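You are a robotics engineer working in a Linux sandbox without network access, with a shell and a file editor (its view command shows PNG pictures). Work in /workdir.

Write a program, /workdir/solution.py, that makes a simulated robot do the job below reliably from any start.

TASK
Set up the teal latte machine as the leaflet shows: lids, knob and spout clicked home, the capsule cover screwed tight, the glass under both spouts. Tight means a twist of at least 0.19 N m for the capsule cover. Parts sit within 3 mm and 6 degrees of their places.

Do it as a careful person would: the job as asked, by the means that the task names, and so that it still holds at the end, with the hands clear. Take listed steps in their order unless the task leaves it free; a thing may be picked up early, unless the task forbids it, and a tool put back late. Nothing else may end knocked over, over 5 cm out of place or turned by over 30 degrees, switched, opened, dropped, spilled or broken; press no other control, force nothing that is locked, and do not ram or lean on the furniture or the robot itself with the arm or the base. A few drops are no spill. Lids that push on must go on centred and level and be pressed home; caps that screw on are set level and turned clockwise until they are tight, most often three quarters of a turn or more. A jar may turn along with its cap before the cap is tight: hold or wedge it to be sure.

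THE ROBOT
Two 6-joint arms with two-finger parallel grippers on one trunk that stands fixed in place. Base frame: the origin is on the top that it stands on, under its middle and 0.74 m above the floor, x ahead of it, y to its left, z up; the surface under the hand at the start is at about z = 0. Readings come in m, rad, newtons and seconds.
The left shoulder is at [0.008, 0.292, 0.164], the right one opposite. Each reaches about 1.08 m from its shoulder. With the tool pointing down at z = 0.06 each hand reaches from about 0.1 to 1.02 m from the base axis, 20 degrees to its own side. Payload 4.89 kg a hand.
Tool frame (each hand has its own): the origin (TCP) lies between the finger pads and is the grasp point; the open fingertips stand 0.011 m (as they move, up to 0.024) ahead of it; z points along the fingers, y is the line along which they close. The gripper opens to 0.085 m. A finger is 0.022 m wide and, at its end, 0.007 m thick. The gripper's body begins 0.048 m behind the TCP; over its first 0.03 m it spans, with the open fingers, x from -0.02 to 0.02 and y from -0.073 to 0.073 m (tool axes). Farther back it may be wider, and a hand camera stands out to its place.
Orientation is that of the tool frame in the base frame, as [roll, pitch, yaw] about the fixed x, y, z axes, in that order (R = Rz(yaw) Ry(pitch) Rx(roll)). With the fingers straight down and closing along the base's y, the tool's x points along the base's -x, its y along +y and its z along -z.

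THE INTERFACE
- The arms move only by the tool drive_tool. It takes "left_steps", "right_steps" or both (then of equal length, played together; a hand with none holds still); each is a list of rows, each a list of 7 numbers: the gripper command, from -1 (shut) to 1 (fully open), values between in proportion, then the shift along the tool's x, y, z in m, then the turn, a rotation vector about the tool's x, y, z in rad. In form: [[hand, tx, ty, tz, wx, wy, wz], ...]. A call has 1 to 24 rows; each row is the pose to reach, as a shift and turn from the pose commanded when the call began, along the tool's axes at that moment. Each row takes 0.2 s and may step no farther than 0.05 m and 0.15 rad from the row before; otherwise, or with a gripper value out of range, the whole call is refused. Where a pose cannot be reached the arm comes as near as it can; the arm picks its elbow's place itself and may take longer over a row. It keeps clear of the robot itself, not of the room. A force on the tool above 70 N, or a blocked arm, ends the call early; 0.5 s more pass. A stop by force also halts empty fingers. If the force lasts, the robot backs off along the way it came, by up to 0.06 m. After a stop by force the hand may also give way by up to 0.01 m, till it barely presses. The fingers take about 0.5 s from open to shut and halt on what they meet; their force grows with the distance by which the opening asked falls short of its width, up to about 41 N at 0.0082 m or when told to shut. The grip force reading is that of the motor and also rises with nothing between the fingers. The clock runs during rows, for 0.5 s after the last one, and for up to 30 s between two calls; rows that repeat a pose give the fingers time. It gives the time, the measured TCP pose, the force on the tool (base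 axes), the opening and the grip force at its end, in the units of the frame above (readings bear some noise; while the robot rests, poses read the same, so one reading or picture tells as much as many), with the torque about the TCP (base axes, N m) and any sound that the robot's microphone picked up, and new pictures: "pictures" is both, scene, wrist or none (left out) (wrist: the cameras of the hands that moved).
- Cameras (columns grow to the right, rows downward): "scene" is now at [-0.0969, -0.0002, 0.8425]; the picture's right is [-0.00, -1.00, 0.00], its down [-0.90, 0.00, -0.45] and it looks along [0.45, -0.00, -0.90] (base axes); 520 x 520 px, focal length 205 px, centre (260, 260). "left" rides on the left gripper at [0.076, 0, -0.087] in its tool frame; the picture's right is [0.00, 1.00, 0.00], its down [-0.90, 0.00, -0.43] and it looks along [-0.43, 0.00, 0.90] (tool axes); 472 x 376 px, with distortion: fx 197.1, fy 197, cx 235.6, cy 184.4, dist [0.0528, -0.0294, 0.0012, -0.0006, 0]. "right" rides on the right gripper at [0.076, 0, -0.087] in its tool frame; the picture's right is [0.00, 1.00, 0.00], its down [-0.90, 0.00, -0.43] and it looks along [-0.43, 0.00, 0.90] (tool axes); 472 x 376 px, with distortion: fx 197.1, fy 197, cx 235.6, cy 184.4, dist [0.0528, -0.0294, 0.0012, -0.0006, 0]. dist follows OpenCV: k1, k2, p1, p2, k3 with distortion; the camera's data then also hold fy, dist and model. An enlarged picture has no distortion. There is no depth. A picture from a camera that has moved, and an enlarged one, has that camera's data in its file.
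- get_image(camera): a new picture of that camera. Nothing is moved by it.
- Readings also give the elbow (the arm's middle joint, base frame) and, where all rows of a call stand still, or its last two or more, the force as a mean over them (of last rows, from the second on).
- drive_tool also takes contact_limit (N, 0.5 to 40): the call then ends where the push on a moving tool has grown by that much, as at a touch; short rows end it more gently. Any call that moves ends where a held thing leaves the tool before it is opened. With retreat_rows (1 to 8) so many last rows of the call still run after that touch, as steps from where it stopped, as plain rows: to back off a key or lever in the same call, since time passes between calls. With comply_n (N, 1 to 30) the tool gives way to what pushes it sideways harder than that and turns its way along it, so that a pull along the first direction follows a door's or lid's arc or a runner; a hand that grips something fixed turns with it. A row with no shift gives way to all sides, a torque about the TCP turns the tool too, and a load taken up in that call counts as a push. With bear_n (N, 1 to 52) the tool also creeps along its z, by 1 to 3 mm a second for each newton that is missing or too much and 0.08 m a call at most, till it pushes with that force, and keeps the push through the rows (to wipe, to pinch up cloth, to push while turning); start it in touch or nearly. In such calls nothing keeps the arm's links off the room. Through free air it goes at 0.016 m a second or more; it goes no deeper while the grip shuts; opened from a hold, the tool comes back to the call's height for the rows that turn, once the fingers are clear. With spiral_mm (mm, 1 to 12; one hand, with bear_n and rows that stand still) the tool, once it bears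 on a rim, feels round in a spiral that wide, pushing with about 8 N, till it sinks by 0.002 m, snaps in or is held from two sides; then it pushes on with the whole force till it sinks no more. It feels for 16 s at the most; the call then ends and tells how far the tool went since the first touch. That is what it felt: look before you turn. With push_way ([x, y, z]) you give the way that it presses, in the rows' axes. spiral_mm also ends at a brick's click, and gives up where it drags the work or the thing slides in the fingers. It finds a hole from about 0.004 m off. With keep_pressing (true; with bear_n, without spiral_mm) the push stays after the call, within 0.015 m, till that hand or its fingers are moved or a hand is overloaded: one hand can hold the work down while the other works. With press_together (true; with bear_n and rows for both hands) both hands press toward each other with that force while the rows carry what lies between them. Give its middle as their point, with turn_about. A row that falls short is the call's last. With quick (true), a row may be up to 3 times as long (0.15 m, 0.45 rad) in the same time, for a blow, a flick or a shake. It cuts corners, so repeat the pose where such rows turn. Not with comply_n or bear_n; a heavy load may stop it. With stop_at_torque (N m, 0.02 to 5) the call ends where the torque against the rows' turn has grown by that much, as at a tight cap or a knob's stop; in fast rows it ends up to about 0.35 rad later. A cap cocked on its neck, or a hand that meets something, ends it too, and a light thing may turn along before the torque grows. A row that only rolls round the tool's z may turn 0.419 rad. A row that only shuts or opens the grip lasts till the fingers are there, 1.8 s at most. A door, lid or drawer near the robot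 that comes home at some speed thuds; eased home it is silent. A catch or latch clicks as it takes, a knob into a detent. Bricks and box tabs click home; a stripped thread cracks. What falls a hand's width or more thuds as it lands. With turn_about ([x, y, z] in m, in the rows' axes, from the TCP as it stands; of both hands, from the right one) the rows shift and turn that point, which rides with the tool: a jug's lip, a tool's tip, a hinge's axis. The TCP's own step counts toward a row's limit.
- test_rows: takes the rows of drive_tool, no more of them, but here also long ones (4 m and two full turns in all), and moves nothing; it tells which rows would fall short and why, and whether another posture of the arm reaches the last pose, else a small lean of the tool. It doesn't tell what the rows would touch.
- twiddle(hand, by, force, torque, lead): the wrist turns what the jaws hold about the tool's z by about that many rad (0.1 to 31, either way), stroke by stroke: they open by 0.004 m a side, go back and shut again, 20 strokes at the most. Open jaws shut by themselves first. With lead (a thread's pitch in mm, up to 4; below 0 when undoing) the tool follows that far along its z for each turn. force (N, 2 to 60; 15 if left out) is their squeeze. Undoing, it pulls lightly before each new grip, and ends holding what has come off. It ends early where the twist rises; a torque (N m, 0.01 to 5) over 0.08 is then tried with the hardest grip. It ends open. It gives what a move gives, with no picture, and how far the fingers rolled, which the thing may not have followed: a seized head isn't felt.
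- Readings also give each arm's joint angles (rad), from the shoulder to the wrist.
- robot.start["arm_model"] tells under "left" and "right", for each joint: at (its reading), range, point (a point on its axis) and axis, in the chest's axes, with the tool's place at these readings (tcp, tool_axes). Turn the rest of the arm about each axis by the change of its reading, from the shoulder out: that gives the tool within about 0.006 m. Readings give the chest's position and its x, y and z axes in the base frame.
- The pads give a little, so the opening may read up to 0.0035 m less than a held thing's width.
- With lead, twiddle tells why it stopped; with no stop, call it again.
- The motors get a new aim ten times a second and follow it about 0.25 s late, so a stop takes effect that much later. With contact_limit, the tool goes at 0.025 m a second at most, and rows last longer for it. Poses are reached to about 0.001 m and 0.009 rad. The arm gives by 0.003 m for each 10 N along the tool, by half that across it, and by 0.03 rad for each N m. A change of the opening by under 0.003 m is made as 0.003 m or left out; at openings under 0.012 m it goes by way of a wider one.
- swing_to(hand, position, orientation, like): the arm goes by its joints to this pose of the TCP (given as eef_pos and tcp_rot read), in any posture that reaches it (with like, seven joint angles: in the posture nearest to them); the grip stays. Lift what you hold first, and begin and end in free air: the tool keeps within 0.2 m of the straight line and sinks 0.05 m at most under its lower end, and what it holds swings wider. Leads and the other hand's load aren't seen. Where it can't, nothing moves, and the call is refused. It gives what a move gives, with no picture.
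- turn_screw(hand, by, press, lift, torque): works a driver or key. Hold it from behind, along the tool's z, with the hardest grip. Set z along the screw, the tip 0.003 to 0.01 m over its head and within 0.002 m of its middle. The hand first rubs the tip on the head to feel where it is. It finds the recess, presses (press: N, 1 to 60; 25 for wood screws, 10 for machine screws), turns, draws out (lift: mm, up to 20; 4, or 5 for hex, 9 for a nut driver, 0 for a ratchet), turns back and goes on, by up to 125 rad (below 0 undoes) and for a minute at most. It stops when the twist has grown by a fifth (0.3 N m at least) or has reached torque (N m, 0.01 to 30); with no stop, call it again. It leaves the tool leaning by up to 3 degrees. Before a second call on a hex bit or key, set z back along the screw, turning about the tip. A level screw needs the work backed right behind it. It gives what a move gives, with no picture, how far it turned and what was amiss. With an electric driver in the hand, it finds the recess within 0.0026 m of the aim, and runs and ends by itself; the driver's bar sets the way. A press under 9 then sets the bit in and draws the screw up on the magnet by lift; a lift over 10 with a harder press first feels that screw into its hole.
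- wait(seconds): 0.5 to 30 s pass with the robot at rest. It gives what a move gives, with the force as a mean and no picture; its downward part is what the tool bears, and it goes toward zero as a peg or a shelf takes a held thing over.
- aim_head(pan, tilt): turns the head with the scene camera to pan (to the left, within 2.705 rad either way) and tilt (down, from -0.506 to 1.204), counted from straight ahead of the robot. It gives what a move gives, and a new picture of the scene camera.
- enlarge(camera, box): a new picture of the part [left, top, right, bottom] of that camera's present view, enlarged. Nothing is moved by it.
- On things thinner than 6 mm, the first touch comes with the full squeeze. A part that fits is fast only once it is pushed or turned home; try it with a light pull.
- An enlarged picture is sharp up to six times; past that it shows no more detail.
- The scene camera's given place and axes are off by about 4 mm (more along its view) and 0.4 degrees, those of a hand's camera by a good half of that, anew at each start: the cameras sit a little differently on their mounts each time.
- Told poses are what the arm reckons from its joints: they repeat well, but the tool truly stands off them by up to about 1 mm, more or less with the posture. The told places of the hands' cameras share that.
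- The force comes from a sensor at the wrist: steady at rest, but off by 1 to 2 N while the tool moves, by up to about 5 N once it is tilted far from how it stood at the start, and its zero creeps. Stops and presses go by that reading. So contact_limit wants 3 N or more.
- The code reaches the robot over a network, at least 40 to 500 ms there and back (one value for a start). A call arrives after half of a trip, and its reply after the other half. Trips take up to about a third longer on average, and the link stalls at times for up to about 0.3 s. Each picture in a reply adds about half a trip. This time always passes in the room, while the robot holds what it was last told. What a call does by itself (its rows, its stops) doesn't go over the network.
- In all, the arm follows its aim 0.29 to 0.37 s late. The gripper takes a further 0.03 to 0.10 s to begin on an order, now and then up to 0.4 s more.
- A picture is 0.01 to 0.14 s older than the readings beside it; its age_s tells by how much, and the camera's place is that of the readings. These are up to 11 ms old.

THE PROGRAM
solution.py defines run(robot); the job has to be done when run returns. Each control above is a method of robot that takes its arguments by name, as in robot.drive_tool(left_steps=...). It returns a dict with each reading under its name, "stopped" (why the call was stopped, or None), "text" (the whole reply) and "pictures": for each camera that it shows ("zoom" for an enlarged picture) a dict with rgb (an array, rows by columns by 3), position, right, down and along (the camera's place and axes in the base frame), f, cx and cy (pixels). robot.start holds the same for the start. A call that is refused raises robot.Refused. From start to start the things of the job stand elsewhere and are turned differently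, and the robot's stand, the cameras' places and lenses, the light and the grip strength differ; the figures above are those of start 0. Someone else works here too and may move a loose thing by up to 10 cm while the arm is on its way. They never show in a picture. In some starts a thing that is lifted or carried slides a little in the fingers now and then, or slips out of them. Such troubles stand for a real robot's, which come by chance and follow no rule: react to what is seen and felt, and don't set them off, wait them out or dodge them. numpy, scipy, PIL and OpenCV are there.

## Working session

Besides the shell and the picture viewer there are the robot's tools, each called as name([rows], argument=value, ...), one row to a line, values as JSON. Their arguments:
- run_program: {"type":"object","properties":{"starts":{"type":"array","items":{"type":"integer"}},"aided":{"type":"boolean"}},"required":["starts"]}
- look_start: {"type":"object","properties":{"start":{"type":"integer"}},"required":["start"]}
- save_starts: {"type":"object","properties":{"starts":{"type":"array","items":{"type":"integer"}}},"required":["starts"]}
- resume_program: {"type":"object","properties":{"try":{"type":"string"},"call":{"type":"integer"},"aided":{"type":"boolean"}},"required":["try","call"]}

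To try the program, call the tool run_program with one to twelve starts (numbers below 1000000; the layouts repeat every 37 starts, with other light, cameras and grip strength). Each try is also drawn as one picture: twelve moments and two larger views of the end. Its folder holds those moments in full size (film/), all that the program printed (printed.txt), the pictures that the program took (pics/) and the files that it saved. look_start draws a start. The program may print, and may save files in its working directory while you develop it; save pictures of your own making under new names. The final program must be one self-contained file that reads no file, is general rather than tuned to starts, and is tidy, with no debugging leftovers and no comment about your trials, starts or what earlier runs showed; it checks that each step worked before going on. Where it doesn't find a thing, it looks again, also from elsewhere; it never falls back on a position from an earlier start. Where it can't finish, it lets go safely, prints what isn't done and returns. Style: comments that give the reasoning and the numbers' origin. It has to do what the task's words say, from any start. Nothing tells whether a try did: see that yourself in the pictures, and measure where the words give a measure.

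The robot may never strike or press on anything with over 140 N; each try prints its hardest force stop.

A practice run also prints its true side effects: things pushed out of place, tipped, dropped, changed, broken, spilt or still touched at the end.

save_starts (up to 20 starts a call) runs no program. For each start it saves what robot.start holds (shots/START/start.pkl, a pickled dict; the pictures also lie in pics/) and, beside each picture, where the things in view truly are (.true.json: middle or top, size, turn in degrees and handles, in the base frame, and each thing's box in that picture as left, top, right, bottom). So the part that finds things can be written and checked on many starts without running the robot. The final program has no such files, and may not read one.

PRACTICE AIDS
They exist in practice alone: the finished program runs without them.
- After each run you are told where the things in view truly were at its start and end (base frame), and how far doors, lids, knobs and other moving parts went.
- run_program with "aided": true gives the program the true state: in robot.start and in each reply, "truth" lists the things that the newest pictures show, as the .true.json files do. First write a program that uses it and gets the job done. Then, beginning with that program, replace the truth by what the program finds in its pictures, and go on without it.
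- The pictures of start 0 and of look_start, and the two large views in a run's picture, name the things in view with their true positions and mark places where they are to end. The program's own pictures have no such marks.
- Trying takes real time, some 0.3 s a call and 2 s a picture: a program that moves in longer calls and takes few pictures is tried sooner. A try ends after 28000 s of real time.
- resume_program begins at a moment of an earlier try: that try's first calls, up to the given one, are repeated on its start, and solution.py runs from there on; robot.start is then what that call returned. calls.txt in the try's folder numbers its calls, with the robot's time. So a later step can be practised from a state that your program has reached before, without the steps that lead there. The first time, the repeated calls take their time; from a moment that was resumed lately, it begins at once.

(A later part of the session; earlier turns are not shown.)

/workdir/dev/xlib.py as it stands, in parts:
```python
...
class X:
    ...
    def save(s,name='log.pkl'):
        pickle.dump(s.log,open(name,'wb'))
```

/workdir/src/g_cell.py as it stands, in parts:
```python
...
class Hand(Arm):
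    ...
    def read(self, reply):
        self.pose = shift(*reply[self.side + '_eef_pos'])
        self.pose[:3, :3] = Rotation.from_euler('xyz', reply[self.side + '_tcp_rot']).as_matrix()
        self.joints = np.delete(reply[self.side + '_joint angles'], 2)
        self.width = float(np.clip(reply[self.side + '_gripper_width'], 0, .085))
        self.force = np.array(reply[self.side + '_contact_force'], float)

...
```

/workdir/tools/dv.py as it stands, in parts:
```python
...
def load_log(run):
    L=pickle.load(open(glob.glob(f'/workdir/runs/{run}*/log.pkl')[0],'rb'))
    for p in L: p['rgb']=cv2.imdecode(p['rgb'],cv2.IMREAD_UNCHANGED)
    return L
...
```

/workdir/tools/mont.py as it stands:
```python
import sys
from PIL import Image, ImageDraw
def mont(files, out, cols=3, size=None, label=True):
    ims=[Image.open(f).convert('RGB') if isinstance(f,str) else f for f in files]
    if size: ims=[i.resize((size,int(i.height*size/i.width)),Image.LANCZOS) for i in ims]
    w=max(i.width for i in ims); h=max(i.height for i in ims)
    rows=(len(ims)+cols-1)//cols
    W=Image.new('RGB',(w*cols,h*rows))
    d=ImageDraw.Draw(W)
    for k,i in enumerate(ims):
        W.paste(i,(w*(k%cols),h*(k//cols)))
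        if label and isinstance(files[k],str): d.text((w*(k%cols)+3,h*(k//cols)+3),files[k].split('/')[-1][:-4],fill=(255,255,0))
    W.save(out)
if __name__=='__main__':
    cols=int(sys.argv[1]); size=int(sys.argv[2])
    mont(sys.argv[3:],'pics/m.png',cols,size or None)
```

```bash
cd /workdir && cat src/i_job.py dev/aided.py dev/log.py dev/names.py tools/dv.py tools/build.py
```

```text
# ---------------------------------------------------------------- the job

# How far a thing may be from where it is thought to be: shift (m) and turn (rad), in its own axes.
ON_BENCH = np.array([4 * MM, 4 * MM, .7 * MM, .15 * DEG, .15 * DEG, 3 * DEG])
STUCK = np.array([3 * MM, 3 * MM, .7 * MM, 1.5 * DEG, 1.5 * DEG, 3 * DEG])
IN_SEAT = np.array([1.5 * MM, 1.5 * MM, .7 * MM, .15 * DEG, .15 * DEG, .7 * DEG])
AT_MOUTH = np.array([1 * MM, 1 * MM, .05 * MM, .01 * DEG, .01 * DEG, .2 * DEG])
LET_GO = np.array([2 * MM, 2 * MM, 1.5 * MM, 1.5 * DEG, 1.5 * DEG, 2 * DEG])
# Between the pads, in level axes with y from pad to pad: as it was taken, and after it has slid.
IN_HAND = np.array([.4 * MM, .6 * MM, .5 * MM, .4 * DEG, .3 * DEG, .5 * DEG])
SLID = np.array([2 * MM, .6 * MM, 2 * MM, .4 * DEG, 2.5 * DEG, .5 * DEG])
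# A shape that lies right has 0.6 to 0.9 of its edges met, one that lies wrong less than half.
SEEN = .5
# Where a part lands on its seat's rim, it is tried here (m), in steps smaller than the tightest fit.
PECKS = [(0, 0), (0, 0)] + [(r * MM * math.cos(a), r * MM * math.sin(a)) for r, count in ((.8, 6), (1.6, 10), (2.4, 14))
                            for a in np.arange(count) * 2 * math.pi / count]


class Job(Planner):

    # --- getting to know the bench

    def eye_at(self, hand, point, distance, heading, slant):
        """The tool pose from which the hand's camera looks at this point, this far off the vertical.

        The point is put 15 degrees above the picture's middle, where the fingers don't hide it.
        """
        sight = unit(hand.camera.on_carrier[:3, :3] @ (0, -math.tan(15 * DEG), 1))
        tool = turn(z=heading) @ turn(y=math.pi - slant + math.asin(-sight[0]))
        return shift(*point) @ tool @ shift(*-(hand.camera.on_carrier[:3, 3] + distance * sight))

    def go_and_see(self, hand, point, distance=.36, headings=range(0, 360, 45), slants=(10, 25, 40)):
        """Bring the hand's camera to the nearest free place from which it sees this point."""
        tools = np.array([self.eye_at(hand, point, distance, heading * DEG, slant * DEG)
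                          for slant in slants for heading in headings])
        joints = hand.solve(tools)
        free = self.space(hand).gaps(joints, .085, hand.load) > .025
        costs = np.abs(joints - hand.joints) @ (1, 1, 1, .5, .5, .3) + 3 * np.repeat(slants, len(headings)) * DEG
        for index in np.argsort(costs):
            eye = (tools[index] @ hand.camera.on_carrier)[:3, 3]
            sight = np.linspace(eye, point, 12)[1:-1]
            arm = hand.links(joints[index])[1][0]
            if free[index] and ball_gaps(sight, np.zeros(10), arm, hand.RADII) > .02:
                self.travel(hand, joints[index])
                return True
        return False

    def calibrate(self, hand):
        """Find how the hand's camera really sits, from views of the machine from three sides."""
        machine = self.places[MACHINE]
        side = -hand.mirror[1]
        views = []
        for heading, slant in ((0, 25), (-80, 20), (80, 15)):
            self.travel(hand, self.eye_at(hand, apply(machine, (0, 0, .06)), .33,
                                          yaw_of(machine) + (90 + side * heading) * DEG, slant * DEG))
            self.overviews.append(self.look(hand))
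            views.append(self.look(hand, apply(machine, MACHINE.shape.hull)))
        terms = [(view, MACHINE.shape, lambda x, view=view: inv(view.told @ nudge(x[6:])) @ machine @ nudge(x[:6]))
                 for view in views]
        spread = np.r_[5 * MM, 5 * MM, .3 * MM, .03 * DEG, .03 * DEG, 1 * DEG, [3.5 * MM] * 3, [.25 * DEG] * 3]
        x, met, _ = fit(terms, np.r_[np.zeros(6), hand.camera.mount], spread, (8, 6, 4, 3, 2, 1.2, .8, .8))
        if met < .4:
            raise Trouble(f'the {hand.side} camera does not show the machine where it was found')
        hand.camera.mount[:] = x[6:]
        self.places[MACHINE] = machine @ nudge(x[:6])

    # --- measuring

    def measure(self, hand, part):
        """Put a loose part's place right by a close look, or give it up if it isn't there."""
        pose = self.places[part]
        view = self.look(hand, apply(pose, part.shape.hull))
        self.places[part], met = refit([view], part.shape, pose, ON_BENCH if on_bench(pose) else STUCK)
        if met < SEEN:
            del self.places[part]
            raise Trouble(f'the {part.name} is not where it was')

    def measure_load(self, hand):
        """See how the load sits in the fingers; it may have slid anywhere between the pads."""
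        part, pose = hand.load[0], hand.load_pose
        view = self.look(hand, apply(pose, part.shape.hull), .02)
        pads = hand.pose @ shift(z=fingertip(hand.width) - 7 * MM)
        slid = [pads @ shift(x * MM, 0, z * MM) @ inv(pads) @ pose
                for x in np.arange(-12, 13, 2) for z in np.arange(-8, 23, 2)]
        slid.sort(key=lambda guess: -support([view], part.shape, guess, 1.5 * MM))
        pads[:3, :3] = turn(z=math.atan2(-pads[0, 1], pads[1, 1]))[:3, :3]
        fits = [refit([view], part.shape, guess, spread, (2.5, 1.5, 1, .8, .8), pads)
                for guess, spread in [(pose, IN_HAND)] + [(guess, SLID) for guess in slid[:4]]]
        # Of two fits that are alike the shorter slide is the likelier, and no slide is likelier still.
        found, met = max(fits[1:], key=lambda result: result[1] - 8 * norm((result[0] - pose)[:3, 3]))
        if met < fits[0][1] + .05:
            found, met = fits[0]
        if met < .45:
            raise Trouble(f'the {part.name} does not sit in the fingers as it was taken')
        hand.load = part, inv(hand.pose) @ found

    def measure_seat(self, hand, part):
        """The seat as this camera sees it from here.

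        The load is measured from the same place, so the errors of camera and arm cancel out.
        """
        host = self.places[part.host]
        reach = max(part.radius + .015, .045)
        mouth = apply(host @ part.seat, [(x, y, part.depth) for x in (-reach, reach) for y in (-reach, reach)])
        view = self.look(hand, mouth, 0)
        found, met = refit([view], part.host.shape, host, IN_SEAT)
        if met < .4:
            raise Trouble(f'the {part.host.name} does not show where it was')
        close, met = refit([view], part.socket, found, AT_MOUTH, (1.2, .8, .8))
        return self.seat_of(part, close if met > SEEN else found)

    # --- taking

    def take(self, part, plan):
        hand = plan.hand
        self.travel(self.other(hand), plan.rest)
        self.travel(hand, hover(part, self.places[part], plan.tool))
        self.jaws(hand, opened(plan.width))
        self.measure(hand, part)
        self.go(hand, hover(part, self.places[part], plan.tool))
        self.go(hand, self.places[part] @ plan.tool, contact_limit=5)
        # Someone may have moved it meanwhile, so the last look comes just before the fingers shut.
        self.measure(hand, part)
        self.settle(hand, self.places[part] @ plan.tool, within=.4 * MM)
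        # The capsule is thin and gets half the squeeze.
        self.jaws(hand, plan.width - (4 * MM if part is CAPSULE else 10 * MM))
        if not (hand.opening + MM < hand.width < plan.width + 2 * MM):
            self.jaws(hand, opened(plan.width))
            del self.places[part]
            raise Trouble(f'the fingers did not meet the {part.name}')
        pose = self.places.pop(part)
        hand.load = part, inv(hand.pose) @ pose
        self.go(hand, hover(part, pose, plan.tool), .012)
        self.measure_load(hand)

    # --- placing

    def put(self, part, plan):
        hand, goal = plan.hand, plan.goal
        self.travel(hand, hand.carrying_to(self.way_in(part, goal)[0]))
        self.measure_load(hand)
        if not on_bench(goal):
            goal = self.measure_seat(hand, part) @ turn(z=yaw_of(inv(self.seat_of(part)) @ goal))
        self.clicked = False
        self.insert(hand, part, goal)
        if on_bench(goal):
            self.let_go(hand)
            return
        if part is COVER:
            self.screw(hand, goal)
        elif part.catch:
            # The pads hold some 25 N along them before they slide.
            self.press(hand, 18)
        self.let_go(hand)
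        if part is TRAY:
            self.slide_tray(hand)
            goal = shift(*self.places[MACHINE][:3, 1] * TRAY_OUT) @ goal
        self.places[part] = goal
        if part.catch and part is not COVER and not self.clicked:
            self.press_with_fingertips(hand, part)
        self.check(hand, part, goal)

    def insert(self, hand, part, goal):
        """Lower the load till it lies in its seat, or on its catch. Where it meets the rim, try beside."""
        def short():
            return hand.load_pose[2, 3] - goal[2, 3]

        catch = 0 if on_bench(goal) else part.catch
        # A push on the rim of a wide part would tip it in the fingers; a thin stem may rub as it goes in.
        limit = 7 if part in (TUBE, KNOB, SPOUT) and not on_bench(goal) else 4
        for offset in PECKS:
            _, entry, there = self.way_in(part, shift(*offset) @ goal)
            self.go(hand, hand.carrying_to(entry), 8 * MM, contact_limit=5)
            self.settle(hand, hand.carrying_to(entry), hand.load[1][:3, 3])
            self.line(hand, hand.carrying_to(raised(there, -3 * MM)), 1.5 * MM, contact_limit=limit)
            if short() > catch + 2 * MM:
                self.measure_load(hand)
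            if short() < catch + 2 * MM:
                return
            self.go(hand, raised(hand.pose, entry[2, 3] - hand.load_pose[2, 3]), 5 * MM)
        raise Trouble(f'the {part.name} does not go into its seat')

    def press(self, hand, force):
        """Push down till there is a click or this force. The arm gives, so that 3 mm add 7 N."""
        start, free, asked = hand.pose, hand.force[2], 0
        while not self.clicked and hand.force[2] - free < force and asked < (force / 2 + 3) * MM:
            asked += 3 * MM
            if self.drive(hand, [raised(hand.pose, -k * MM) for k in (1, 2, 3, 3, 3)])['stopped']:
                return
        if asked:
            self.go(hand, raised(hand.pose, asked - (start[2, 3] - hand.pose[2, 3])), 4 * MM)

    def press_with_fingertips(self, hand, part):
        """Push a part home from above, with more than the 45 N that the stiffest catch takes."""
        way = self.fingertip_press(hand, part)
        if way is None:
            raise Trouble(f'no room to press the {part.name} home')
        self.jaws(hand, 0)
        self.travel(hand, way[0])
        for _ in range(2):
            self.go(hand, raised(way[1], 6 * MM), contact_limit=5)
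            self.line(hand, raised(way[1], -4 * MM), 1.5 * MM, contact_limit=4)
            self.press(hand, 50)
            self.go(hand, way[0])
            if self.clicked:
                return
        raise Trouble(f'the {part.name} did not click home')

    def screw(self, hand, goal):
        """Turn the cover till it is tight: 0.3 N m, half as much again as is asked for."""
        for _ in range(4):
            reply = self.call('twiddle', hand=hand.side, by=6.3, force=25, torque=.3, lead=2)
            if 'torque asked' in reply['text']:
                return
        raise Trouble('the capsule cover does not come tight')

    def let_go(self, hand):
        part = hand.load[0]
        self.places[part], hand.load = hand.load_pose, None
        self.jaws(hand, opened(hand.width + MM))
        self.go(hand, backed(hand.pose), .012)

    def slide_tray(self, hand):
        above, before, home = self.tray_push(hand, self.places)
        self.jaws(hand, 0)
        self.travel(hand, above)
        self.go(hand, before, contact_limit=5)
        self.line(hand, between(before, home, 1.12), 2.5 * MM, contact_limit=5)
        self.go(hand, between(hand.pose, before, .3))
        self.go(hand, raised(hand.pose, .06))

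    def check(self, hand, part, goal):
        """See that a part has stayed in its seat."""
        if hand.opening < .01:
            self.jaws(hand, .085)
        view = self.look(hand, apply(goal, part.shape.hull))
        # The cover's handle may have come to point anywhere.
        spins = part.turns[:12] if part is COVER else [np.eye(4)]
        found, met = max((refit([view], part.shape, goal @ spin, LET_GO) for spin in spins), key=lambda result: result[1])
        if met < .4 or norm(found[:3, 3] - goal[:3, 3]) > 3.5 * MM or lean_of(found) > 4 * DEG:
            del self.places[part]
            raise Trouble(f'the {part.name} does not sit in its place')
        # What looks the same turned by half counts as unturned, since further seats go by its axes.
        seat = self.places[part.host] @ part.seat
        self.places[part] = seat @ turn(z=yaw_of(inv(seat) @ found) * (part is COVER))
        self.seated.append(part)

    # --- the whole job

    def back_off(self):
        """Bring a hand that is among things out into free air."""
        for hand in self.hands:
            space = self.space(hand)
            if space.gaps(hand.joints, hand.width, hand.load)[0] < .015 or hand.pose[2, 3] < .12:
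                front = -self.places[MACHINE][:3, 1]
                ways = [chain([hand.pose, shift(*way) @ hand.pose], 5)[1:]
                        for way in (.07 * UP, -.07 * hand.pose[:3, 2], .07 * front + 2 * MM * UP)]
                best = max(ways, key=lambda way: space.gaps(hand.solve(way), hand.width, hand.load).sum())
                self.line(hand, best[-1], .01, contact_limit=10)

    def install(self, part):
        moved = plan = None
        for _ in range(10):
            try:
                if not (plan and plan.hand.load):
                    self.find_missing()
                    moved, plan = part, self.plan(part, self.seat_of(part))
                    if not plan:
                        moved, plan = self.detour(part, self.seat_of(part))
                    if not plan:
                        break
                    self.take(moved, plan)
                self.put(moved, plan)
                if part in self.seated:
                    return
            except Trouble as trouble:
                print(f'{trouble}.')
                self.back_off()
        raise Trouble(f'the {part.name} could not be fitted')

    def work(self):
        self.survey()
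        for part in PARTS:
            self.install(part)
        for hand in self.hands:
            self.travel(hand, self.rests(hand)[0])

def _tiles(self):
    for x,y in itertools.product((.15,.45),(-.34,.02,.38)): self.look(None,np.array([(x+a,y+b,0) for a in (-.17,.17) for b in (-.19,.19)]),0)
def _survey(self):
    DEV['stage']='survey'
    for t in self.robot.start['truth']: DEV['truth'][t['name']]=t
    self.overviews=[]
    self.places.update(true_places(DEV['truth'].values()))
    self.look(None); _tiles(self)
    self.look(None,np.array([(x,y,z) for x,z in ((.2,0),(.72,.38)) for y in (-.3,.32)]),0)
    for hand in self.hands:
        self.travel(self.other(hand),self.rests(self.other(hand))[0])
        self.calibrate(hand)
        print('mount',hand.camera.mount[:3]*1e3,hand.camera.mount[3:]/DEG,'machine',self.places[MACHINE][:3,3]*1e3,yaw_of(self.places[MACHINE])/DEG)
        s=-hand.mirror[1]
        for x,y in ((.16,.13),(.38,.35 if s>0 else .3)):
            c=np.array([x,s*y,0])
            if not self.go_and_see(hand,c): print('no vantage',c); continue
            self.look(hand)
            self.look(hand,c+[(a,b,0) for a in (-.17,.17) for b in (-.17,.17)],0)
            for u,v in itertools.product((-.1,.1),repeat=2): self.look(hand,c+[(u+a,v+b,0) for a in (-.11,.11) for b in (-.11,.11)],0)
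        self.places.update({k:v for k,v in true_places(DEV['truth'].values()).items() if k is not MACHINE})
    self.travel(hand,self.rests(hand)[0]); _tiles(self)
    self.places.update({k:v for k,v in true_places(DEV['truth'].values()).items() if k is not MACHINE})
    if DEV.get('panel',True):
        sheet=self.places[LEAFLET]@shift(0,-.0925,.1)@turn(x=-28.3*DEG); c=apply(sheet,(.165,0,.048))
        try:
            if self.go_and_see(hand,c,.25,(0,20,-20),(45,35)):
                DEV['stage']='panel'; self.look(hand,apply(sheet,[(.13,0,.03),(.2,0,.07)]),.003); DEV['stage']='survey'
        except Trouble as e: print(e)
    print('missing',[p.name for p in PARTS if p not in self.places])
Job.survey=_survey
def _find_missing(self):
    for p in PARTS:
        if p not in self.places:
            for h in self.hands: self.look(h)
            self.look(None); DEV['stage']='lost'; _tiles(self)
            t=[t for n,t in DEV['truth'].items() if TRUE_NAMES.get(n) is p][0]; print('   find',{k:v for k,v in t.items() if k!='box'})
            self.places[p]=true_places(DEV['truth'].values())[p]
            if t.get('tilt',0)>10:
                for h in self.hands:
                    if self.go_and_see(h,np.array(t['centre']),.25): self.look(h); self.look(h,np.array([t['centre']]),.08); break
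                raise SystemError('tipped')
Job.find_missing=_find_missing
def run(robot):
    try: Job(robot).work()
    except Exception: print(traceback.format_exc())
    dev_save()

import pickle, traceback, os
from PIL import Image as _Image
np.set_printoptions(precision=2,suppress=True,linewidth=200)
DEV={'truth':{},'n':0,'log':[],'job':None,'fits':[]}
os.makedirs('fits',exist_ok=True)
SHAPES={id(t.shape):t for t in TRUE_NAMES.values()}
SOCKETS={id(p.socket):p for p in PARTS}
_call=Cell.call
def _logged(self,control,**a):
    DEV['job']=self; DEV['n']+=1
    r=_call(self,control,**a)
    for t in r.get('truth') or []:
        o=DEV['truth'].get(t['name']); DEV['truth'][t['name']]=t
        th=TRUE_NAMES.get(t['name'])
        if o and th in self.places and norm(np.subtract(o['centre'],t['centre']))>.004 and norm(np.subtract(t['centre'][:2],self.places[th][:2,3]))>.03 and th is not SPOUT: print(f"    #{DEV['n']} TRUTH MOVED {t['name']} {o['centre']} -> {t['centre']} tilt {t.get('tilt')}")
    extra=[l for l in r['text'].split('\n') if l and not l.startswith(('left_','right_','time','chest','head pan','left:','right:','zoom','scene','left joints allow','right joints allow'))]
    h=[x for x in self.hands if x.side+'_steps' in a or a.get('hand')==x.side]
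    if h and (r['stopped'] or extra or control!='drive_tool' or DEV.get('all')):
        h=h[0]; txt=' | '.join(extra).replace('the force on the tool changed by as much as was asked; the commanded pose now lies on the row\'s line, as far along as the tool got','TOUCH')
        print(f"    #{DEV['n']} t={r['time']:.0f} {control} {h.side} p={h.pose[:3,3]*1e3} F={h.force} M={np.array(r[h.side+'_moment'])} w={h.width*1e3:.1f} ff={r[h.side+'_finger_force']}", txt[:330])
    for k,p in r['pictures'].items():
        DEV['log'].append(dict(p,n=DEV['n'],kind=k,cam=a.get('camera'),truth=dict(DEV['truth']),seen=[t['name'] for t in r.get('truth') or []],stage=DEV.get('stage'),
            places={t.name:P.copy() for t,P in self.places.items()},seated=[t.name for t in self.seated],
            hands={x.side:dict(pose=x.pose.copy(),joints=x.joints.copy(),width=x.width,mount=x.camera.mount.copy(),on_carrier=x.camera.on_carrier,load=x.load and (x.load[0].name,x.load[1].copy())) for x in self.hands}))
        DEV['log'][-1]['rgb']=cv2.imencode('.png',p['rgb'])[1]
    return r
Cell.call=_logged
_refit=refit
def refit(views,shape,pose,spread,*a,**k):
    new,met=_refit(views,shape,pose,spread,*a,**k)
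    DEV['fits'].append((views[-1],shape,pose,new,met))
    return new,met
def _flush():
    F=DEV['fits']; DEV['fits']=[]
    for key in dict.fromkeys(id(f[1]) for f in F):
        G=[f for f in F if id(f[1])==key]; v,shape,_,new,met=max(G,key=lambda f:f[4]); pose=G[0][2]
        if DEV.get('was')=='measure_load' and met<G[0][4]+.05: v,shape,_,new,met=G[0]
        thing=SHAPES.get(key) or SOCKETS[key].host; name=thing.name+('' if key in SHAPES else ' socket')
        d=inv(pose)@new; tr=true_places(DEV['truth'].values()).get(thing)
        print(f"    #{DEV['n']} fit {name} met {met:.2f} moved {(new[:3,3]-pose[:3,3])*1e3} {rotvec(d)/DEG}", '' if tr is None else f"vs truth {(new[:3,3]-tr[:3,3])*1e3} {wrap(yaw_of(new)-yaw_of(tr),thing.period or 1e-9)/DEG:.1f}")
        im=v.rgb.copy()
        for p in v.edges(shape,inv(v.pose)@new)[1]: cv2.circle(im,tuple(np.round(p*8).astype(int)),6,(255,0,0),-1,cv2.LINE_AA,3)
        cv2.putText(im,f"{DEV['n']} {name} {met:.2f}",(3,14),0,.5,(255,255,0),1,cv2.LINE_AA)
        _Image.fromarray(im).save(f"fits/{DEV['n']:04d}_{name.replace(' ','_')}.jpg",quality=88)
def _wrap(name,announce,flush=False,after=None):
    f=getattr(Job,name,None)
    if f is None: return
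    def g(self,*a,**k):
        d=[x.name if isinstance(x,Thing) else x.side if isinstance(x,Hand) else f"[{x.hand.side} cost {x.cost:.1f} tilt {math.asin(np.clip(x.tool[2,0],-1,1))/-DEG:.0f} w {x.width*1e3:.0f}{' BENCH' if on_bench(x.goal) else ''}]" if isinstance(x,Plan) else '' for x in a]
        if announce: print(f"#{DEV['n']} == {name}",*d)
        old=DEV.get('stage'); DEV['stage']=name; was=DEV.get('all')
        if name in ('press',): DEV['all']=True
        if flush: DEV['fits']=[]
        try: return f(self,*a,**k)
        finally:
            DEV['stage']=old; DEV['all']=was; DEV['was']=name
            if flush: _flush()
            if after: after(self,*a)
    setattr(Job,name,g)
def _short(self,hand,part,goal=None):
    if hand.load and goal is not None: print(f"    {part.name}: load - goal {(hand.load_pose[:3,3]-goal[:3,3])*1e3} F={hand.force}")
for _n in ('take','put','calibrate','slide_tray','press_with_fingertips','screw','back_off','detour'): _wrap(_n,True)
for _n in ('measure','measure_load','measure_seat','check'): _wrap(_n,False,True)
for _n in ('insert','press'): _wrap(_n,False,after=_short)
def dev_save():
    pickle.dump(DEV['log'],open('log.pkl','wb'))
TRUE_NAMES={'teal latte machine':MACHINE,'small drip tray':TRAY,'drip grid':GRID,'tall water tank':TANK,'water tank lid':TANK_LID,'purple coffee capsule':CAPSULE,'capsule cover':COVER,'short milk container':CONTAINER,'frothing lid':FROTHING_LID,'suction tube':TUBE,'froth knob':KNOB,'milk spout':SPOUT,'latte glass':GLASS,'drying block':BLOCK,'leaflet':LEAFLET}
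def true_places(truth):
    out={}
    for t in truth:
        th=TRUE_NAMES.get(t['name'])
        if th is None: continue
        z=0 if th in (LEAFLET,MACHINE,BLOCK) else t['foot_top_z'][0]
        P=standing(*t['centre'][:2],t['yaw']*DEG,z)
        if th is SPOUT: P=standing(*t['centre'][:2],t['yaw']*DEG,t['centre'][2])@turn(y=-t['tilt']*DEG)@shift(.024,0,-.015)
        out[th]=P
    if BLOCK not in out and TUBE in out:
        out[BLOCK]=out[TUBE]@inv(IN_BLOCK[TUBE]); out[BLOCK][2,3]=0
    if LEAFLET in out: out[ROOM]=out[LEAFLET]
    return out
import sys,pickle,glob,os
sys.path.insert(0,'/workdir/tools')
for _f in sorted(glob.glob('/workdir/src/*.py')):
    exec(compile(open(_f).read(),_f,'exec'))
from mont import mont
from PIL import Image
np.set_printoptions(precision=2,suppress=True,linewidth=170)
def draw(view,items,scale=1,label='',reach=None):
    im=cv2.resize(view.rgb,None,fx=scale,fy=scale,interpolation=cv2.INTER_CUBIC).copy()
    for shape,seen in items:
        s,px,n,d,w=view.edges(shape,seen)
        for p in px:
            cv2.circle(im,tuple(np.round(((p+.5)*scale-.5)*8).astype(int)),6,(255,0,0),-1,cv2.LINE_AA,3)
    cv2.putText(im,label,(3,12),0,.42,(255,255,0),1,cv2.LINE_AA)
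    return Image.fromarray(im)
exec(open('/workdir/dev/names.py').read())
BY_NAME={t.name:t for t in PARTS+[MACHINE,BLOCK,LEAFLET,ROOM,BENCH,MAST]}
def load_log(run):
    L=pickle.load(open(glob.glob(f'/workdir/runs/{run}*/log.pkl')[0],'rb'))
    for p in L: p['rgb']=cv2.imdecode(p['rgb'],cv2.IMREAD_UNCHANGED)
    return L
class Fake:
    def __init__(s,i=0): s.start=pickle.load(open(f'/workdir/shots/{i}/start.pkl','rb'))
def job_at(p,start=0):
    j=Job(Fake(start)); j.places={BY_NAME[k]:v for k,v in p['places'].items()}
    for h in j.hands:
        d=p['hands'][h.side]; h.pose=d['pose']; h.joints=d['joints']; h.width=d['width']; h.camera.mount[:]=d['mount']; h.camera.on_carrier=d.get('on_carrier',h.camera.on_carrier); h.load=d['load'] and (BY_NAME[d['load'][0]],d['load'][1])
    j.seated=[BY_NAME[n] for n in p.get('seated',[])]
    return j
def view_of(p,j=None):
    j=j or job_at(p); h=[h for h in j.hands if h.side==p['cam']]; h=h[0] if h else None
    if h: told=h.pose@h.camera.on_carrier
    else: told=Camera('scene',p,np.eye(4)).whole.told
    return j,h,View(p,told,h.camera.mount if h else np.zeros(6),*j.screens())
import sys,glob
parts=sorted(glob.glob('/workdir/src/*.py'))+['/workdir/dev/%s.py'%n for n in sys.argv[1:]]
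open('/workdir/solution.py','w').write(''.join(open(p).read() for p in parts))
compile(open('/workdir/solution.py').read(),'solution.py','exec')
print('built',sum(1 for _ in open('/workdir/solution.py')),'lines')
```

```bash
cd /workdir && ls runs runs/009_start39 && python3 - <<'E'
exec(open('tools/dv.py').read())
L=load_log('009_start39')
for i,p in enumerate(L):
    if p['stage'] in('survey','calibrate','panel'): print(i,p['n'],p['kind'],p['cam'],p['stage'],p['rgb'].shape,round(p['f']),np.array(p['position']))
E
```

```text
runs:
002_start5
003_start5
004_start5
005_start6
006_start9
007_start9
008_start2
008_start6
008_start9
009_start37
009_start38
009_start39
009_start40
009_start41
009_start42
009_start43
009_start44
009_start45
009_start46
009_start47
009_start48
010_start42
010_start45
011_start42

runs/009_start39:
calls.txt
film
film.png
fits
log.pkl
pics
printed.txt
solution.py
0 1 scene scene survey (520, 520, 3) 212 [-0.1   0.01  0.84]
1 2 zoom scene survey (520, 520, 3) 1038 [-0.1   0.01  0.84]
2 3 zoom scene survey (520, 520, 3) 1068 [-0.1   0.01  0.84]
3 4 zoom scene survey (520, 520, 3) 982 [-0.1   0.01  0.84]
4 5 zoom scene survey (520, 520, 3) 1208 [-0.1   0.01  0.84]
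5 6 zoom scene survey (520, 520, 3) 1250 [-0.1   0.01  0.84]
6 7 zoom scene survey (520, 520, 3) 1146 [-0.1   0.01  0.84]
7 8 zoom scene survey (520, 520, 3) 598 [-0.1   0.01  0.84]
8 11 left left calibrate (376, 472, 3) 197 [0.22 0.04 0.36]
9 12 zoom left calibrate (376, 472, 3) 423 [0.22 0.04 0.36]
10 14 left left calibrate (376, 472, 3) 197 [0.34 0.15 0.37]
11 15 zoom left calibrate (376, 472, 3) 354 [0.34 0.15 0.37]
12 18 left left calibrate (376, 472, 3) 197 [ 0.34 -0.05  0.38]
13 19 zoom left calibrate (376, 472, 3) 359 [ 0.34 -0.05  0.38]
14 21 left left survey (376, 472, 3) 197 [ 0.16 -0.02  0.33]
15 22 zoom left survey (376, 472, 3) 333 [ 0.16 -0.02  0.33]
16 23 zoom left survey (376, 472, 3) 448 [ 0.16 -0.02  0.33]
17 24 zoom left survey (376, 472, 3) 730 [ 0.16 -0.02  0.33]
18 25 zoom left survey (376, 472, 3) 450 [ 0.16 -0.02  0.33]
19 26 zoom left survey (376, 472, 3) 737 [ 0.16 -0.02  0.33]
20 28 left left survey (376, 472, 3) 197 [0.49 0.24 0.33]
21 29 zoom left survey (376, 472, 3) 341 [0.49 0.24 0.33]
22 30 zoom left survey (376, 472, 3) 412 [0.49 0.24 0.33]
23 31 zoom left survey (376, 472, 3) 669 [0.49 0.24 0.33]
24 32 zoom left survey (376, 472, 3) 398 [0.49 0.24 0.33]
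25 33 zoom left survey (376, 472, 3) 416 [0.49 0.24 0.33]
26 36 right right calibrate (376, 472, 3) 197 [0.22 0.04 0.36]
27 37 zoom right calibrate (376, 472, 3) 424 [0.22 0.04 0.36]
28 39 right right calibrate (376, 472, 3) 197 [ 0.34 -0.08  0.37]
29 40 zoom right calibrate (376, 472, 3) 359 [ 0.34 -0.08  0.37]
30 43 right right calibrate (376, 472, 3) 197 [0.35 0.12 0.38]
31 44 zoom right calibrate (376, 472, 3) 359 [0.35 0.12 0.38]
32 46 right right survey (376, 472, 3) 197 [ 0.16 -0.07  0.35]
33 47 zoom right survey (376, 472, 3) 367 [ 0.16 -0.07  0.35]
34 48 zoom right survey (376, 472, 3) 730 [ 0.16 -0.07  0.35]
35 49 zoom right survey (376, 472, 3) 544 [ 0.16 -0.07  0.35]
36 50 zoom right survey (376, 472, 3) 730 [ 0.16 -0.07  0.35]
37 51 zoom right survey (376, 472, 3) 542 [ 0.16 -0.07  0.35]
38 53 right right survey (376, 472, 3) 197 [ 0.43 -0.25  0.36]
39 54 zoom right survey (376, 472, 3) 313 [ 0.43 -0.25  0.36]
40 55 zoom right survey (376, 472, 3) 552 [ 0.43 -0.25  0.36]
41 56 zoom right survey (376, 472, 3) 400 [ 0.43 -0.25  0.36]
42 57 zoom right survey (376, 472, 3) 402 [ 0.43 -0.25  0.36]
43 58 zoom right survey (376, 472, 3) 447 [ 0.43 -0.25  0.36]
44 60 zoom scene survey (520, 520, 3) 1038 [-0.1   0.01  0.84]
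45 61 zoom scene survey (520, 520, 3) 1068 [-0.1   0.01  0.84]
46 62 zoom scene survey (520, 520, 3) 982 [-0.1   0.01  0.84]
47 63 zoom scene survey (520, 520, 3) 1208 [-0.1   0.01  0.84]
48 64 zoom scene survey (520, 520, 3) 1250 [-0.1   0.01  0.84]
49 65 zoom scene survey (520, 520, 3) 1146 [-0.1   0.01  0.84]
50 67 zoom right panel (376, 472, 3) 1180 [ 0.37 -0.18  0.35]
```

View /workdir/start0/pics/000_scene.png

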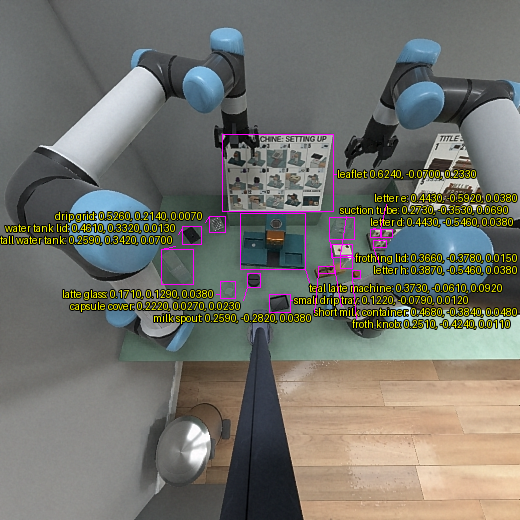

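```bash
cd /workdir && cat tools/mont.py && python3 - <<'E'
exec(open('tools/dv.py').read())
L=load_log('009_start39')
ims=[Image.fromarray(L[i]['rgb']) for i in (7,1,2,3,4,5,6,44,46,47,49,45)]
W=Image.new('RGB',(4*400,3*400))
for k,im in enumerate(ims): W.paste(im.resize((400,400),Image.LANCZOS),(k%4*400,k//4*400))
W.save('pics/m.png')
E
```

```text
import sys
from PIL import Image, ImageDraw
def mont(files, out, cols=3, size=None, label=True):
    ims=[Image.open(f).convert('RGB') if isinstance(f,str) else f for f in files]
    if size: ims=[i.resize((size,int(i.height*size/i.width)),Image.LANCZOS) for i in ims]
    w=max(i.width for i in ims); h=max(i.height for i in ims)
    rows=(len(ims)+cols-1)//cols
    W=Image.new('RGB',(w*cols,h*rows))
    d=ImageDraw.Draw(W)
    for k,i in enumerate(ims):
        W.paste(i,(w*(k%cols),h*(k//cols)))
        if label and isinstance(files[k],str): d.text((w*(k%cols)+3,h*(k//cols)+3),files[k].split('/')[-1][:-4],fill=(255,255,0))
    W.save(out)
if __name__=='__main__':
    cols=int(sys.argv[1]); size=int(sys.argv[2])
    mont(sys.argv[3:],'pics/m.png',cols,size or None)
```

View /workdir/pics/m.png

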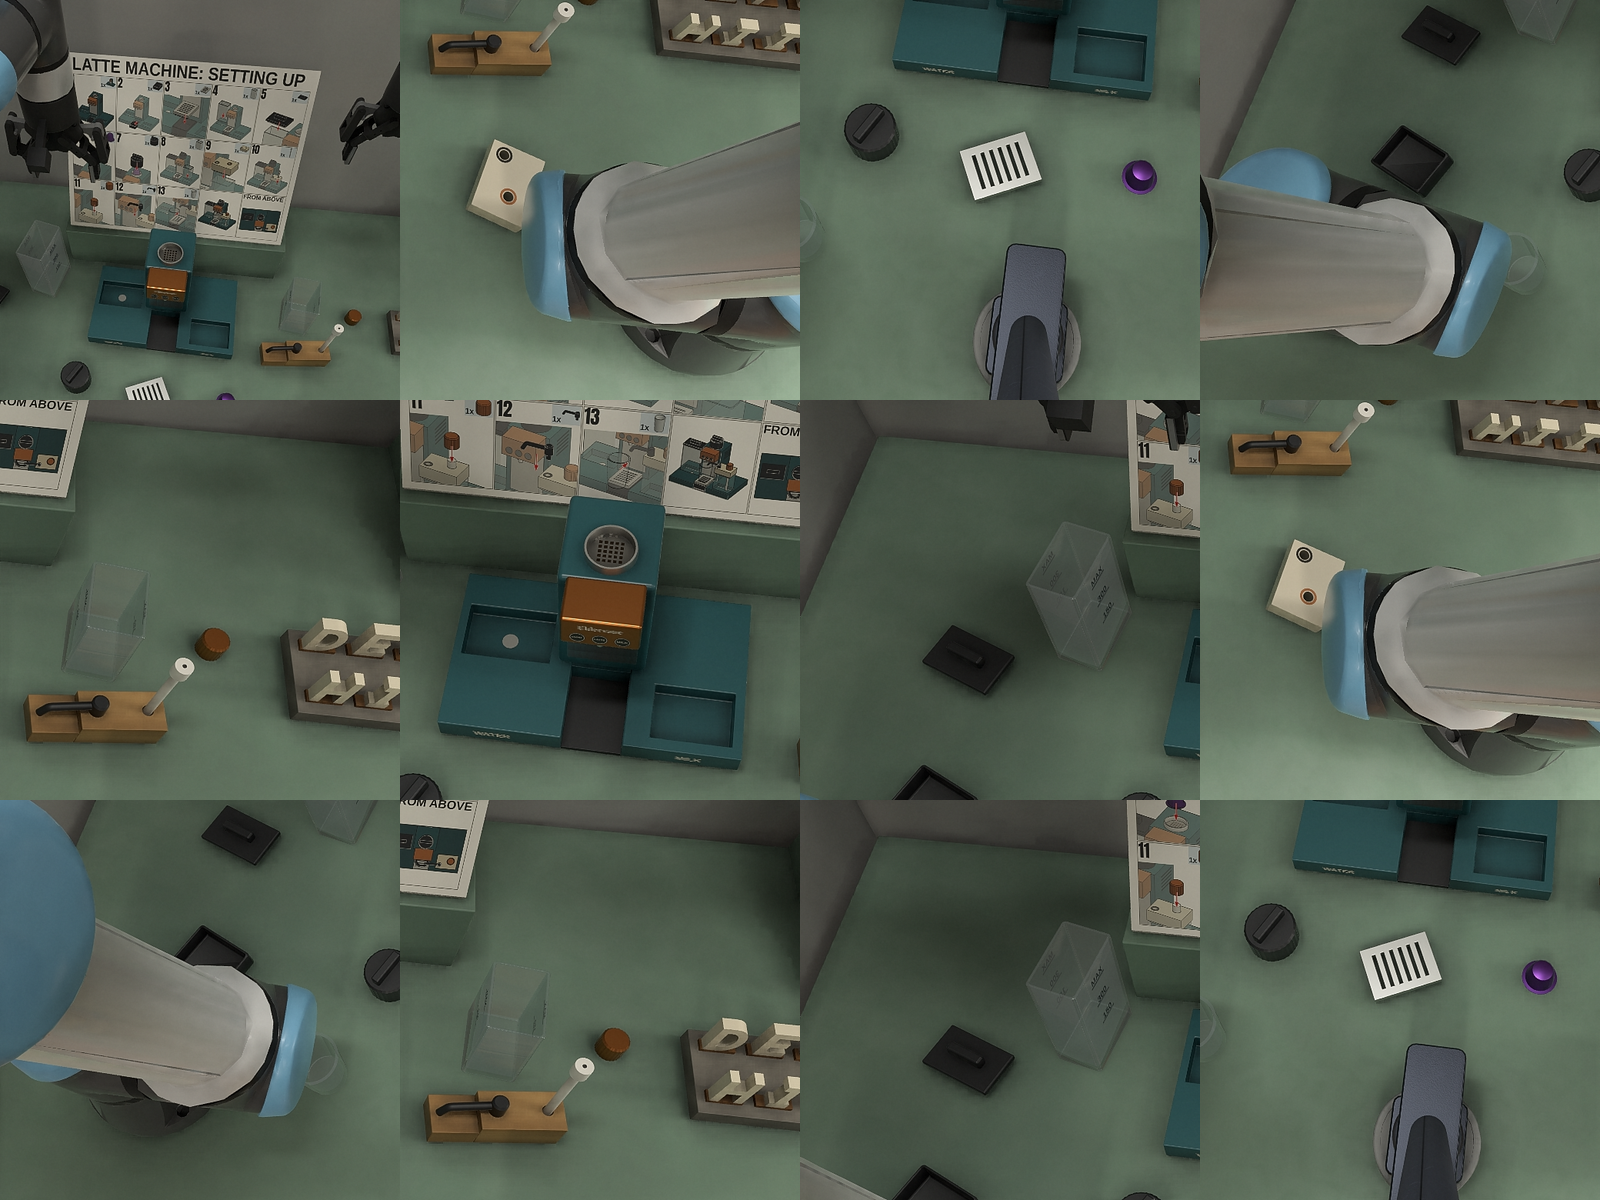

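```bash
cd /workdir && python3 - <<'E'
exec(open('tools/dv.py').read())
L=load_log('009_start39')
ims=[Image.fromarray(L[i]['rgb']) for i in (8,10,12,14,20,26,28,30,32,38,15,33)]
mont(ims,'pics/m.png',4,400)
E
```

```text
(no output)
```

View /workdir/pics/m.png

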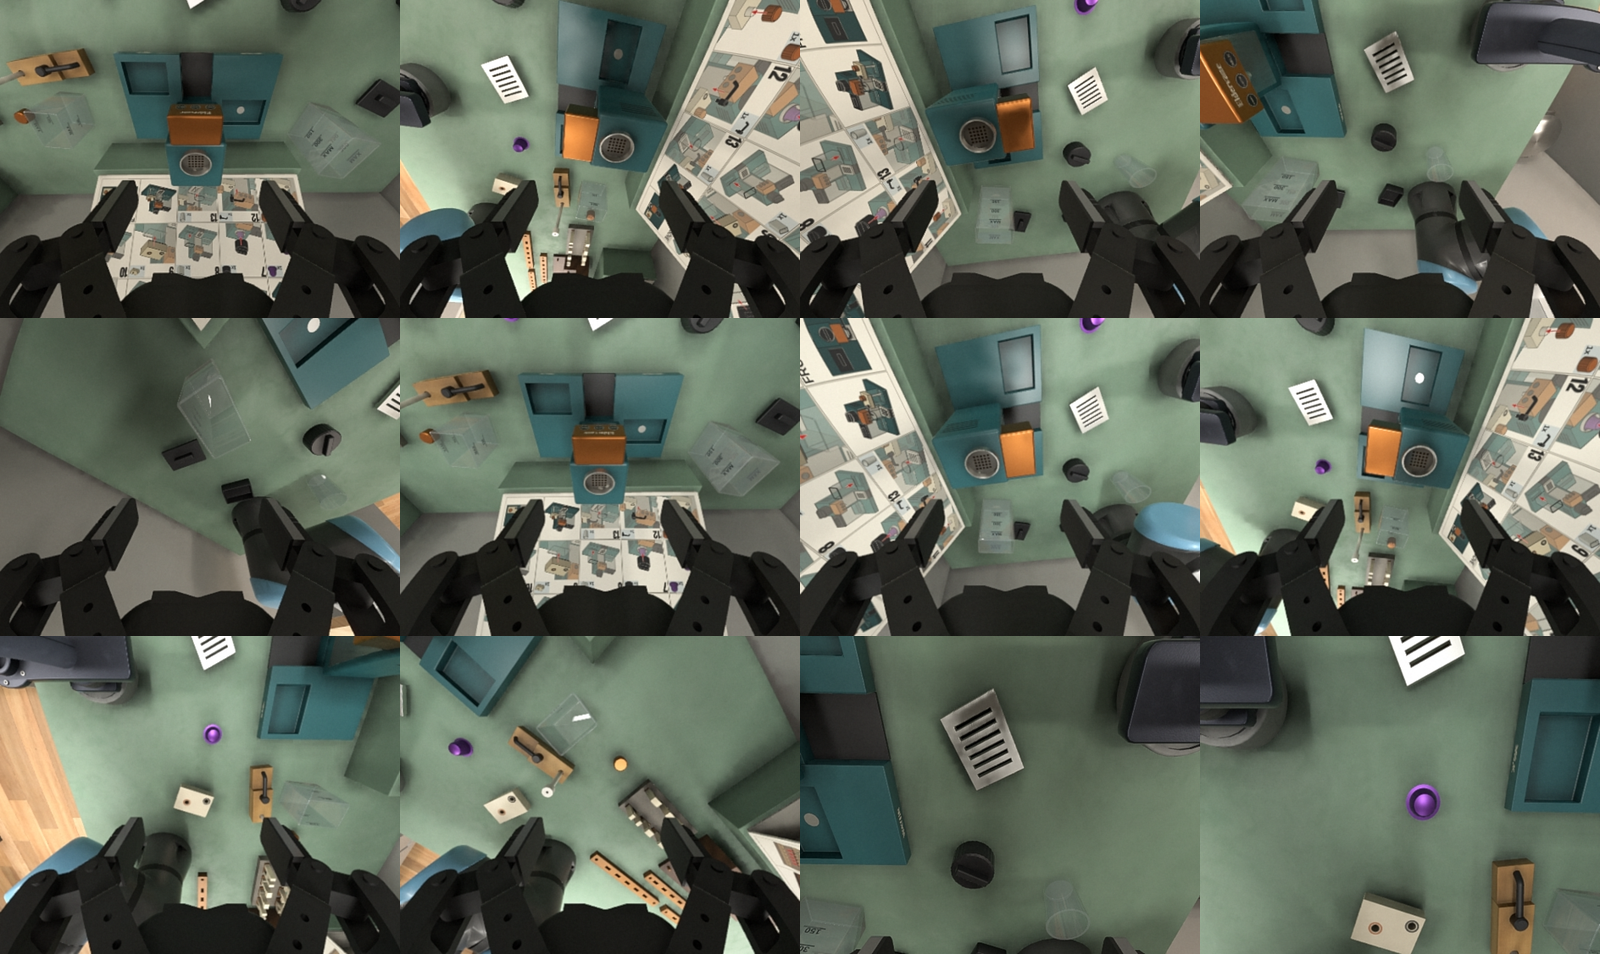

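```bash
cd /workdir && for r in 45 46 47; do echo == $r; grep -n "fit milk container\|fit glass\|fit water tank " runs/009_start$r/printed.txt | cut -c1-170 | head -14; done; ls runs/009_start45/fits | grep -i cont | head -5; ls runs/009_start46/fits | grep -i glass | head; ls runs/009_start47/fits | grep -i cont | head
```

```text
== 45
40:    #150 fit water tank met 0.72 moved [-0.03  0.33  0.34] [ 0.01 -0.08 -0.14] vs truth [-0.03  0.33  0.34] -0.1
41:    #153 fit water tank met 0.67 moved [ 0.26 -0.2   0.21] [-0.01 -0.03  0.15] vs truth [0.23 0.13 0.54] 0.0
42:    #160 fit water tank met 0.65 moved [-0.01  0.26  0.51] [-0.1  -0.3  -0.17] vs truth [-0.72  0.18  1.46] -0.2
44:    #162 fit water tank met 0.66 moved [0.2  0.61 0.01] [0.06 0.3  0.06] vs truth [-0.47  0.98  1.16] -0.5
48:    #170 fit water tank met 0.74 moved [ 0.34 -0.13 -0.09] [ 0.13 -0.01 -0.06] vs truth [-0.06  0.16  1.67] -0.0
51:    #180 fit water tank met 0.69 moved [ 0.91 -0.51 -0.65] [ 0.02 -0.19  0.28] vs truth [-0.37 -0.13  0.41] -0.0
58:    #194 fit water tank met 0.74 moved [ 0.26 -0.73 -0.17] [ 0.01 -0.15  0.31] vs truth [-0.17 -0.35  0.79] -0.1
59:    #194 fit water tank socket met 0.72 moved [-0.03  0.07 -0.  ] [-0.   -0.    0.02] vs truth [-0.2  -0.29  0.79] -0.1
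101:    #275 fit milk container met 0.55 moved [ 0.01 -0.03 -0.26] [-0.01 -0.06 -1.07] vs truth [ 0.01 -0.03 -0.26] -1.1
102:    #278 fit milk container met 0.45 moved [0.75 0.25 0.73] [0.01 0.01 0.52] vs truth [0.76 0.22 0.47] -0.6
107:    #291 fit milk container met 0.53 moved [ 0.18  0.11 -0.11] [-0.01  0.   -0.98] vs truth [ 0.18  0.11 -0.11] -1.0
108:    #294 fit milk container met 0.43 moved [0.64 0.49 0.47] [ 0.   -0.02  0.43] vs truth [0.82 0.6  0.35] -0.6
113:    #307 fit milk container met 0.55 moved [-0.11 -0.43 -0.49] [-0.03 -0.08 -1.02] vs truth [-0.11 -0.43 -0.49] -1.0
114:    #310 fit milk container met 0.42 moved [0.61 0.89 0.77] [0.02 0.   0.49] vs truth [0.5  0.45 0.28] -0.5
== 46
33:    #134 fit water tank met 0.65 moved [ 0.06 -0.12 -0.23] [ 0.01 -0.11 -0.01] vs truth [ 0.06 -0.12 -0.23] -0.0
34:    #137 fit water tank met 0.63 moved [-0.05  0.41  0.66] [ 0.01 -0.07 -0.07] vs truth [0.01 0.29 0.44] -0.1
35:    #142 fit water tank met 0.53 moved [-0.08 -0.29  0.14] [-0.08 -0.11  0.12] vs truth [-0.65 -0.04  0.78] 0.0
37:    #144 fit water tank met 0.64 moved [-0.02  0.49  0.02] [ 0.02  0.22 -0.06] vs truth [0.02 0.39 0.7 ] 0.1
42:    #154 fit water tank met 0.69 moved [ 0.82 -0.39 -0.59] [ 0.   -0.25 -0.1 ] vs truth [ 0.21 -0.35 -0.3 ] 0.2
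49:    #170 fit water tank met 0.68 moved [ 0.61 -1.33 -0.17] [-0.01 -0.2  -0.14] vs truth [-0.03 -0.37  0.52] 0.2
50:    #170 fit water tank socket met 0.66 moved [-0.04  0.12 -0.  ] [ 0. -0. -0.] vs truth [-0.07 -0.25  0.52] 0.2
84:    #234 fit milk container met 0.61 moved [-1.14  0.49 -0.33] [-0.01 -0.02  0.57] vs truth [-1.14  0.49 -0.33] 0.6
85:    #237 fit milk container met 0.56 moved [-0.15 -0.32  0.39] [-0.04 -0.02  0.44] vs truth [-1.29  0.17  0.06] 1.0
86:    #240 fit milk container met 0.56 moved [-0.68 -0.5   0.01] [-0.23  0.13 -0.18] vs truth [-1.78  0.1  -0.01] 0.3
88:    #242 fit milk container met 0.49 moved [ 0.36 -2.9  -0.12] [ 0.13 -0.92  0.  ] vs truth [-0.82 -1.76  0.13] 0.5
92:    #246 fit milk container met 0.49 moved [ 0.03 -0.01  0.09] [ 0.07 -0.02 -0.02] vs truth [-0.94 -1.81  0.56] 0.2
94:    #250 fit milk container met 0.50 moved [-0.08 -0.11 -0.21] [-0.06 -0.03 -0.03] vs truth [-1.02 -1.34  0.88] 0.2
96:    #254 fit milk container met 0.52 moved [-0.06 -0.1   0.14] [-0.01 -0.04  0.09] vs truth [-1.37 -1.74  0.29] 0.6
== 47
31:    #128 fit water tank met 0.72 moved [-0.06  0.12 -0.62] [0.01 0.04 0.09] vs truth [-0.06  0.12 -0.62] 0.1
32:    #131 fit water tank met 0.67 moved [ 0.16 -0.07  0.73] [0.01 0.06 0.17] vs truth [0.11 0.05 0.11] 0.3
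33:    #134 fit water tank met 0.57 moved [-0.05 -0.03 -0.1 ] [0.02 0.04 0.  ] vs truth [-0.54 -0.92  0.62] 0.3
35:    #136 fit water tank met 0.64 moved [0.34 0.13 0.18] [-0.09 -0.07  0.08] vs truth [-0.29  1.2  -0.  ] 0.3
40:    #146 fit water tank met 0.78 moved [ 0.44 -1.36 -0.35] [-0.06  0.32 -0.02] vs truth [ 0.15 -1.02 -0.24] 0.2
47:    #162 fit water tank met 0.77 moved [ 0.47 -1.53 -0.1 ] [-0.   -0.11  0.11] vs truth [-0.03 -0.32  0.33] 0.3
48:    #162 fit water tank socket met 0.69 moved [-0.01  0.06 -0.  ] [ 0. -0.  0.] vs truth [-0.05 -0.26  0.33] 0.3
82:    #230 fit milk container met 0.50 moved [-0.3   0.64 -1.02] [ 0.01 -0.01  0.34] vs truth [-0.3   0.64 -1.02] 0.3
83:    #233 fit milk container met 0.57 moved [ 0.42 -0.64  0.73] [-0.01 -0.1  -0.21] vs truth [ 0.11 -0.01 -0.29] 0.1
84:    #239 fit milk container met 0.56 moved [-0.1   0.31  0.2 ] [-0.11 -0.17  0.28] vs truth [0.55 0.32 0.97] 0.3
86:    #241 fit milk container met 0.42 moved [ 0.09  0.24 -0.2 ] [-0.06 -0.12  0.17] vs truth [-0.01  0.18 -0.22] 0.0
90:    #242 fit milk container met 0.43 moved [ 0.07  0.21 -0.17] [-0.03 -0.09  0.16] vs truth [-0.04  0.15 -0.19] 0.0
94:    #243 fit milk container met 0.41 moved [ 0.07  0.17 -0.17] [-0.04 -0.08  0.15] vs truth [-0.04  0.11 -0.19] 0.0
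98:    #244 fit milk container met 0.42 moved [ 0.12  0.26 -0.2 ] [-0.08 -0.13  0.15] vs truth [ 0.02  0.2  -0.21] 0.0
0275_milk_container.jpg
0278_milk_container.jpg
0291_milk_container.jpg
0294_milk_container.jpg
0307_milk_container.jpg
0483_glass.jpg
0496_glass.jpg
0509_glass.jpg
0522_glass.jpg
0535_glass.jpg
0548_glass.jpg
0561_glass.jpg
0574_glass.jpg
0587_glass.jpg
0600_glass.jpg
0230_milk_container.jpg
0233_milk_container.jpg
0239_milk_container.jpg
0241_milk_container.jpg
0242_milk_container.jpg
0243_milk_container.jpg
0244_milk_container.jpg
0245_milk_container.jpg
0246_milk_container.jpg
0247_milk_container.jpg
```

```bash
cd /workdir && python3 - <<'E'
exec(open('tools/dv.py').read())
ims=[]
for run,ns in (('009_start45',(275,278)),('009_start46',(242,483)),('009_start47',(230,241))):
    L=load_log(run)
    for n in ns:
        p=[q for q in L if q['n']==n][0]
        im=p['rgb'].astype(float); m=np.median(im,(0,1)); 
        ims.append(Image.fromarray(np.clip((im-m)*2.2+m+20,0,255).astype(np.uint8)))
        ims.append(Image.open(glob.glob(f'runs/{run}/fits/{n:04d}_*')[0]))
mont(ims,'pics/m.png',4,472)
E
```

```text
(no output)
```

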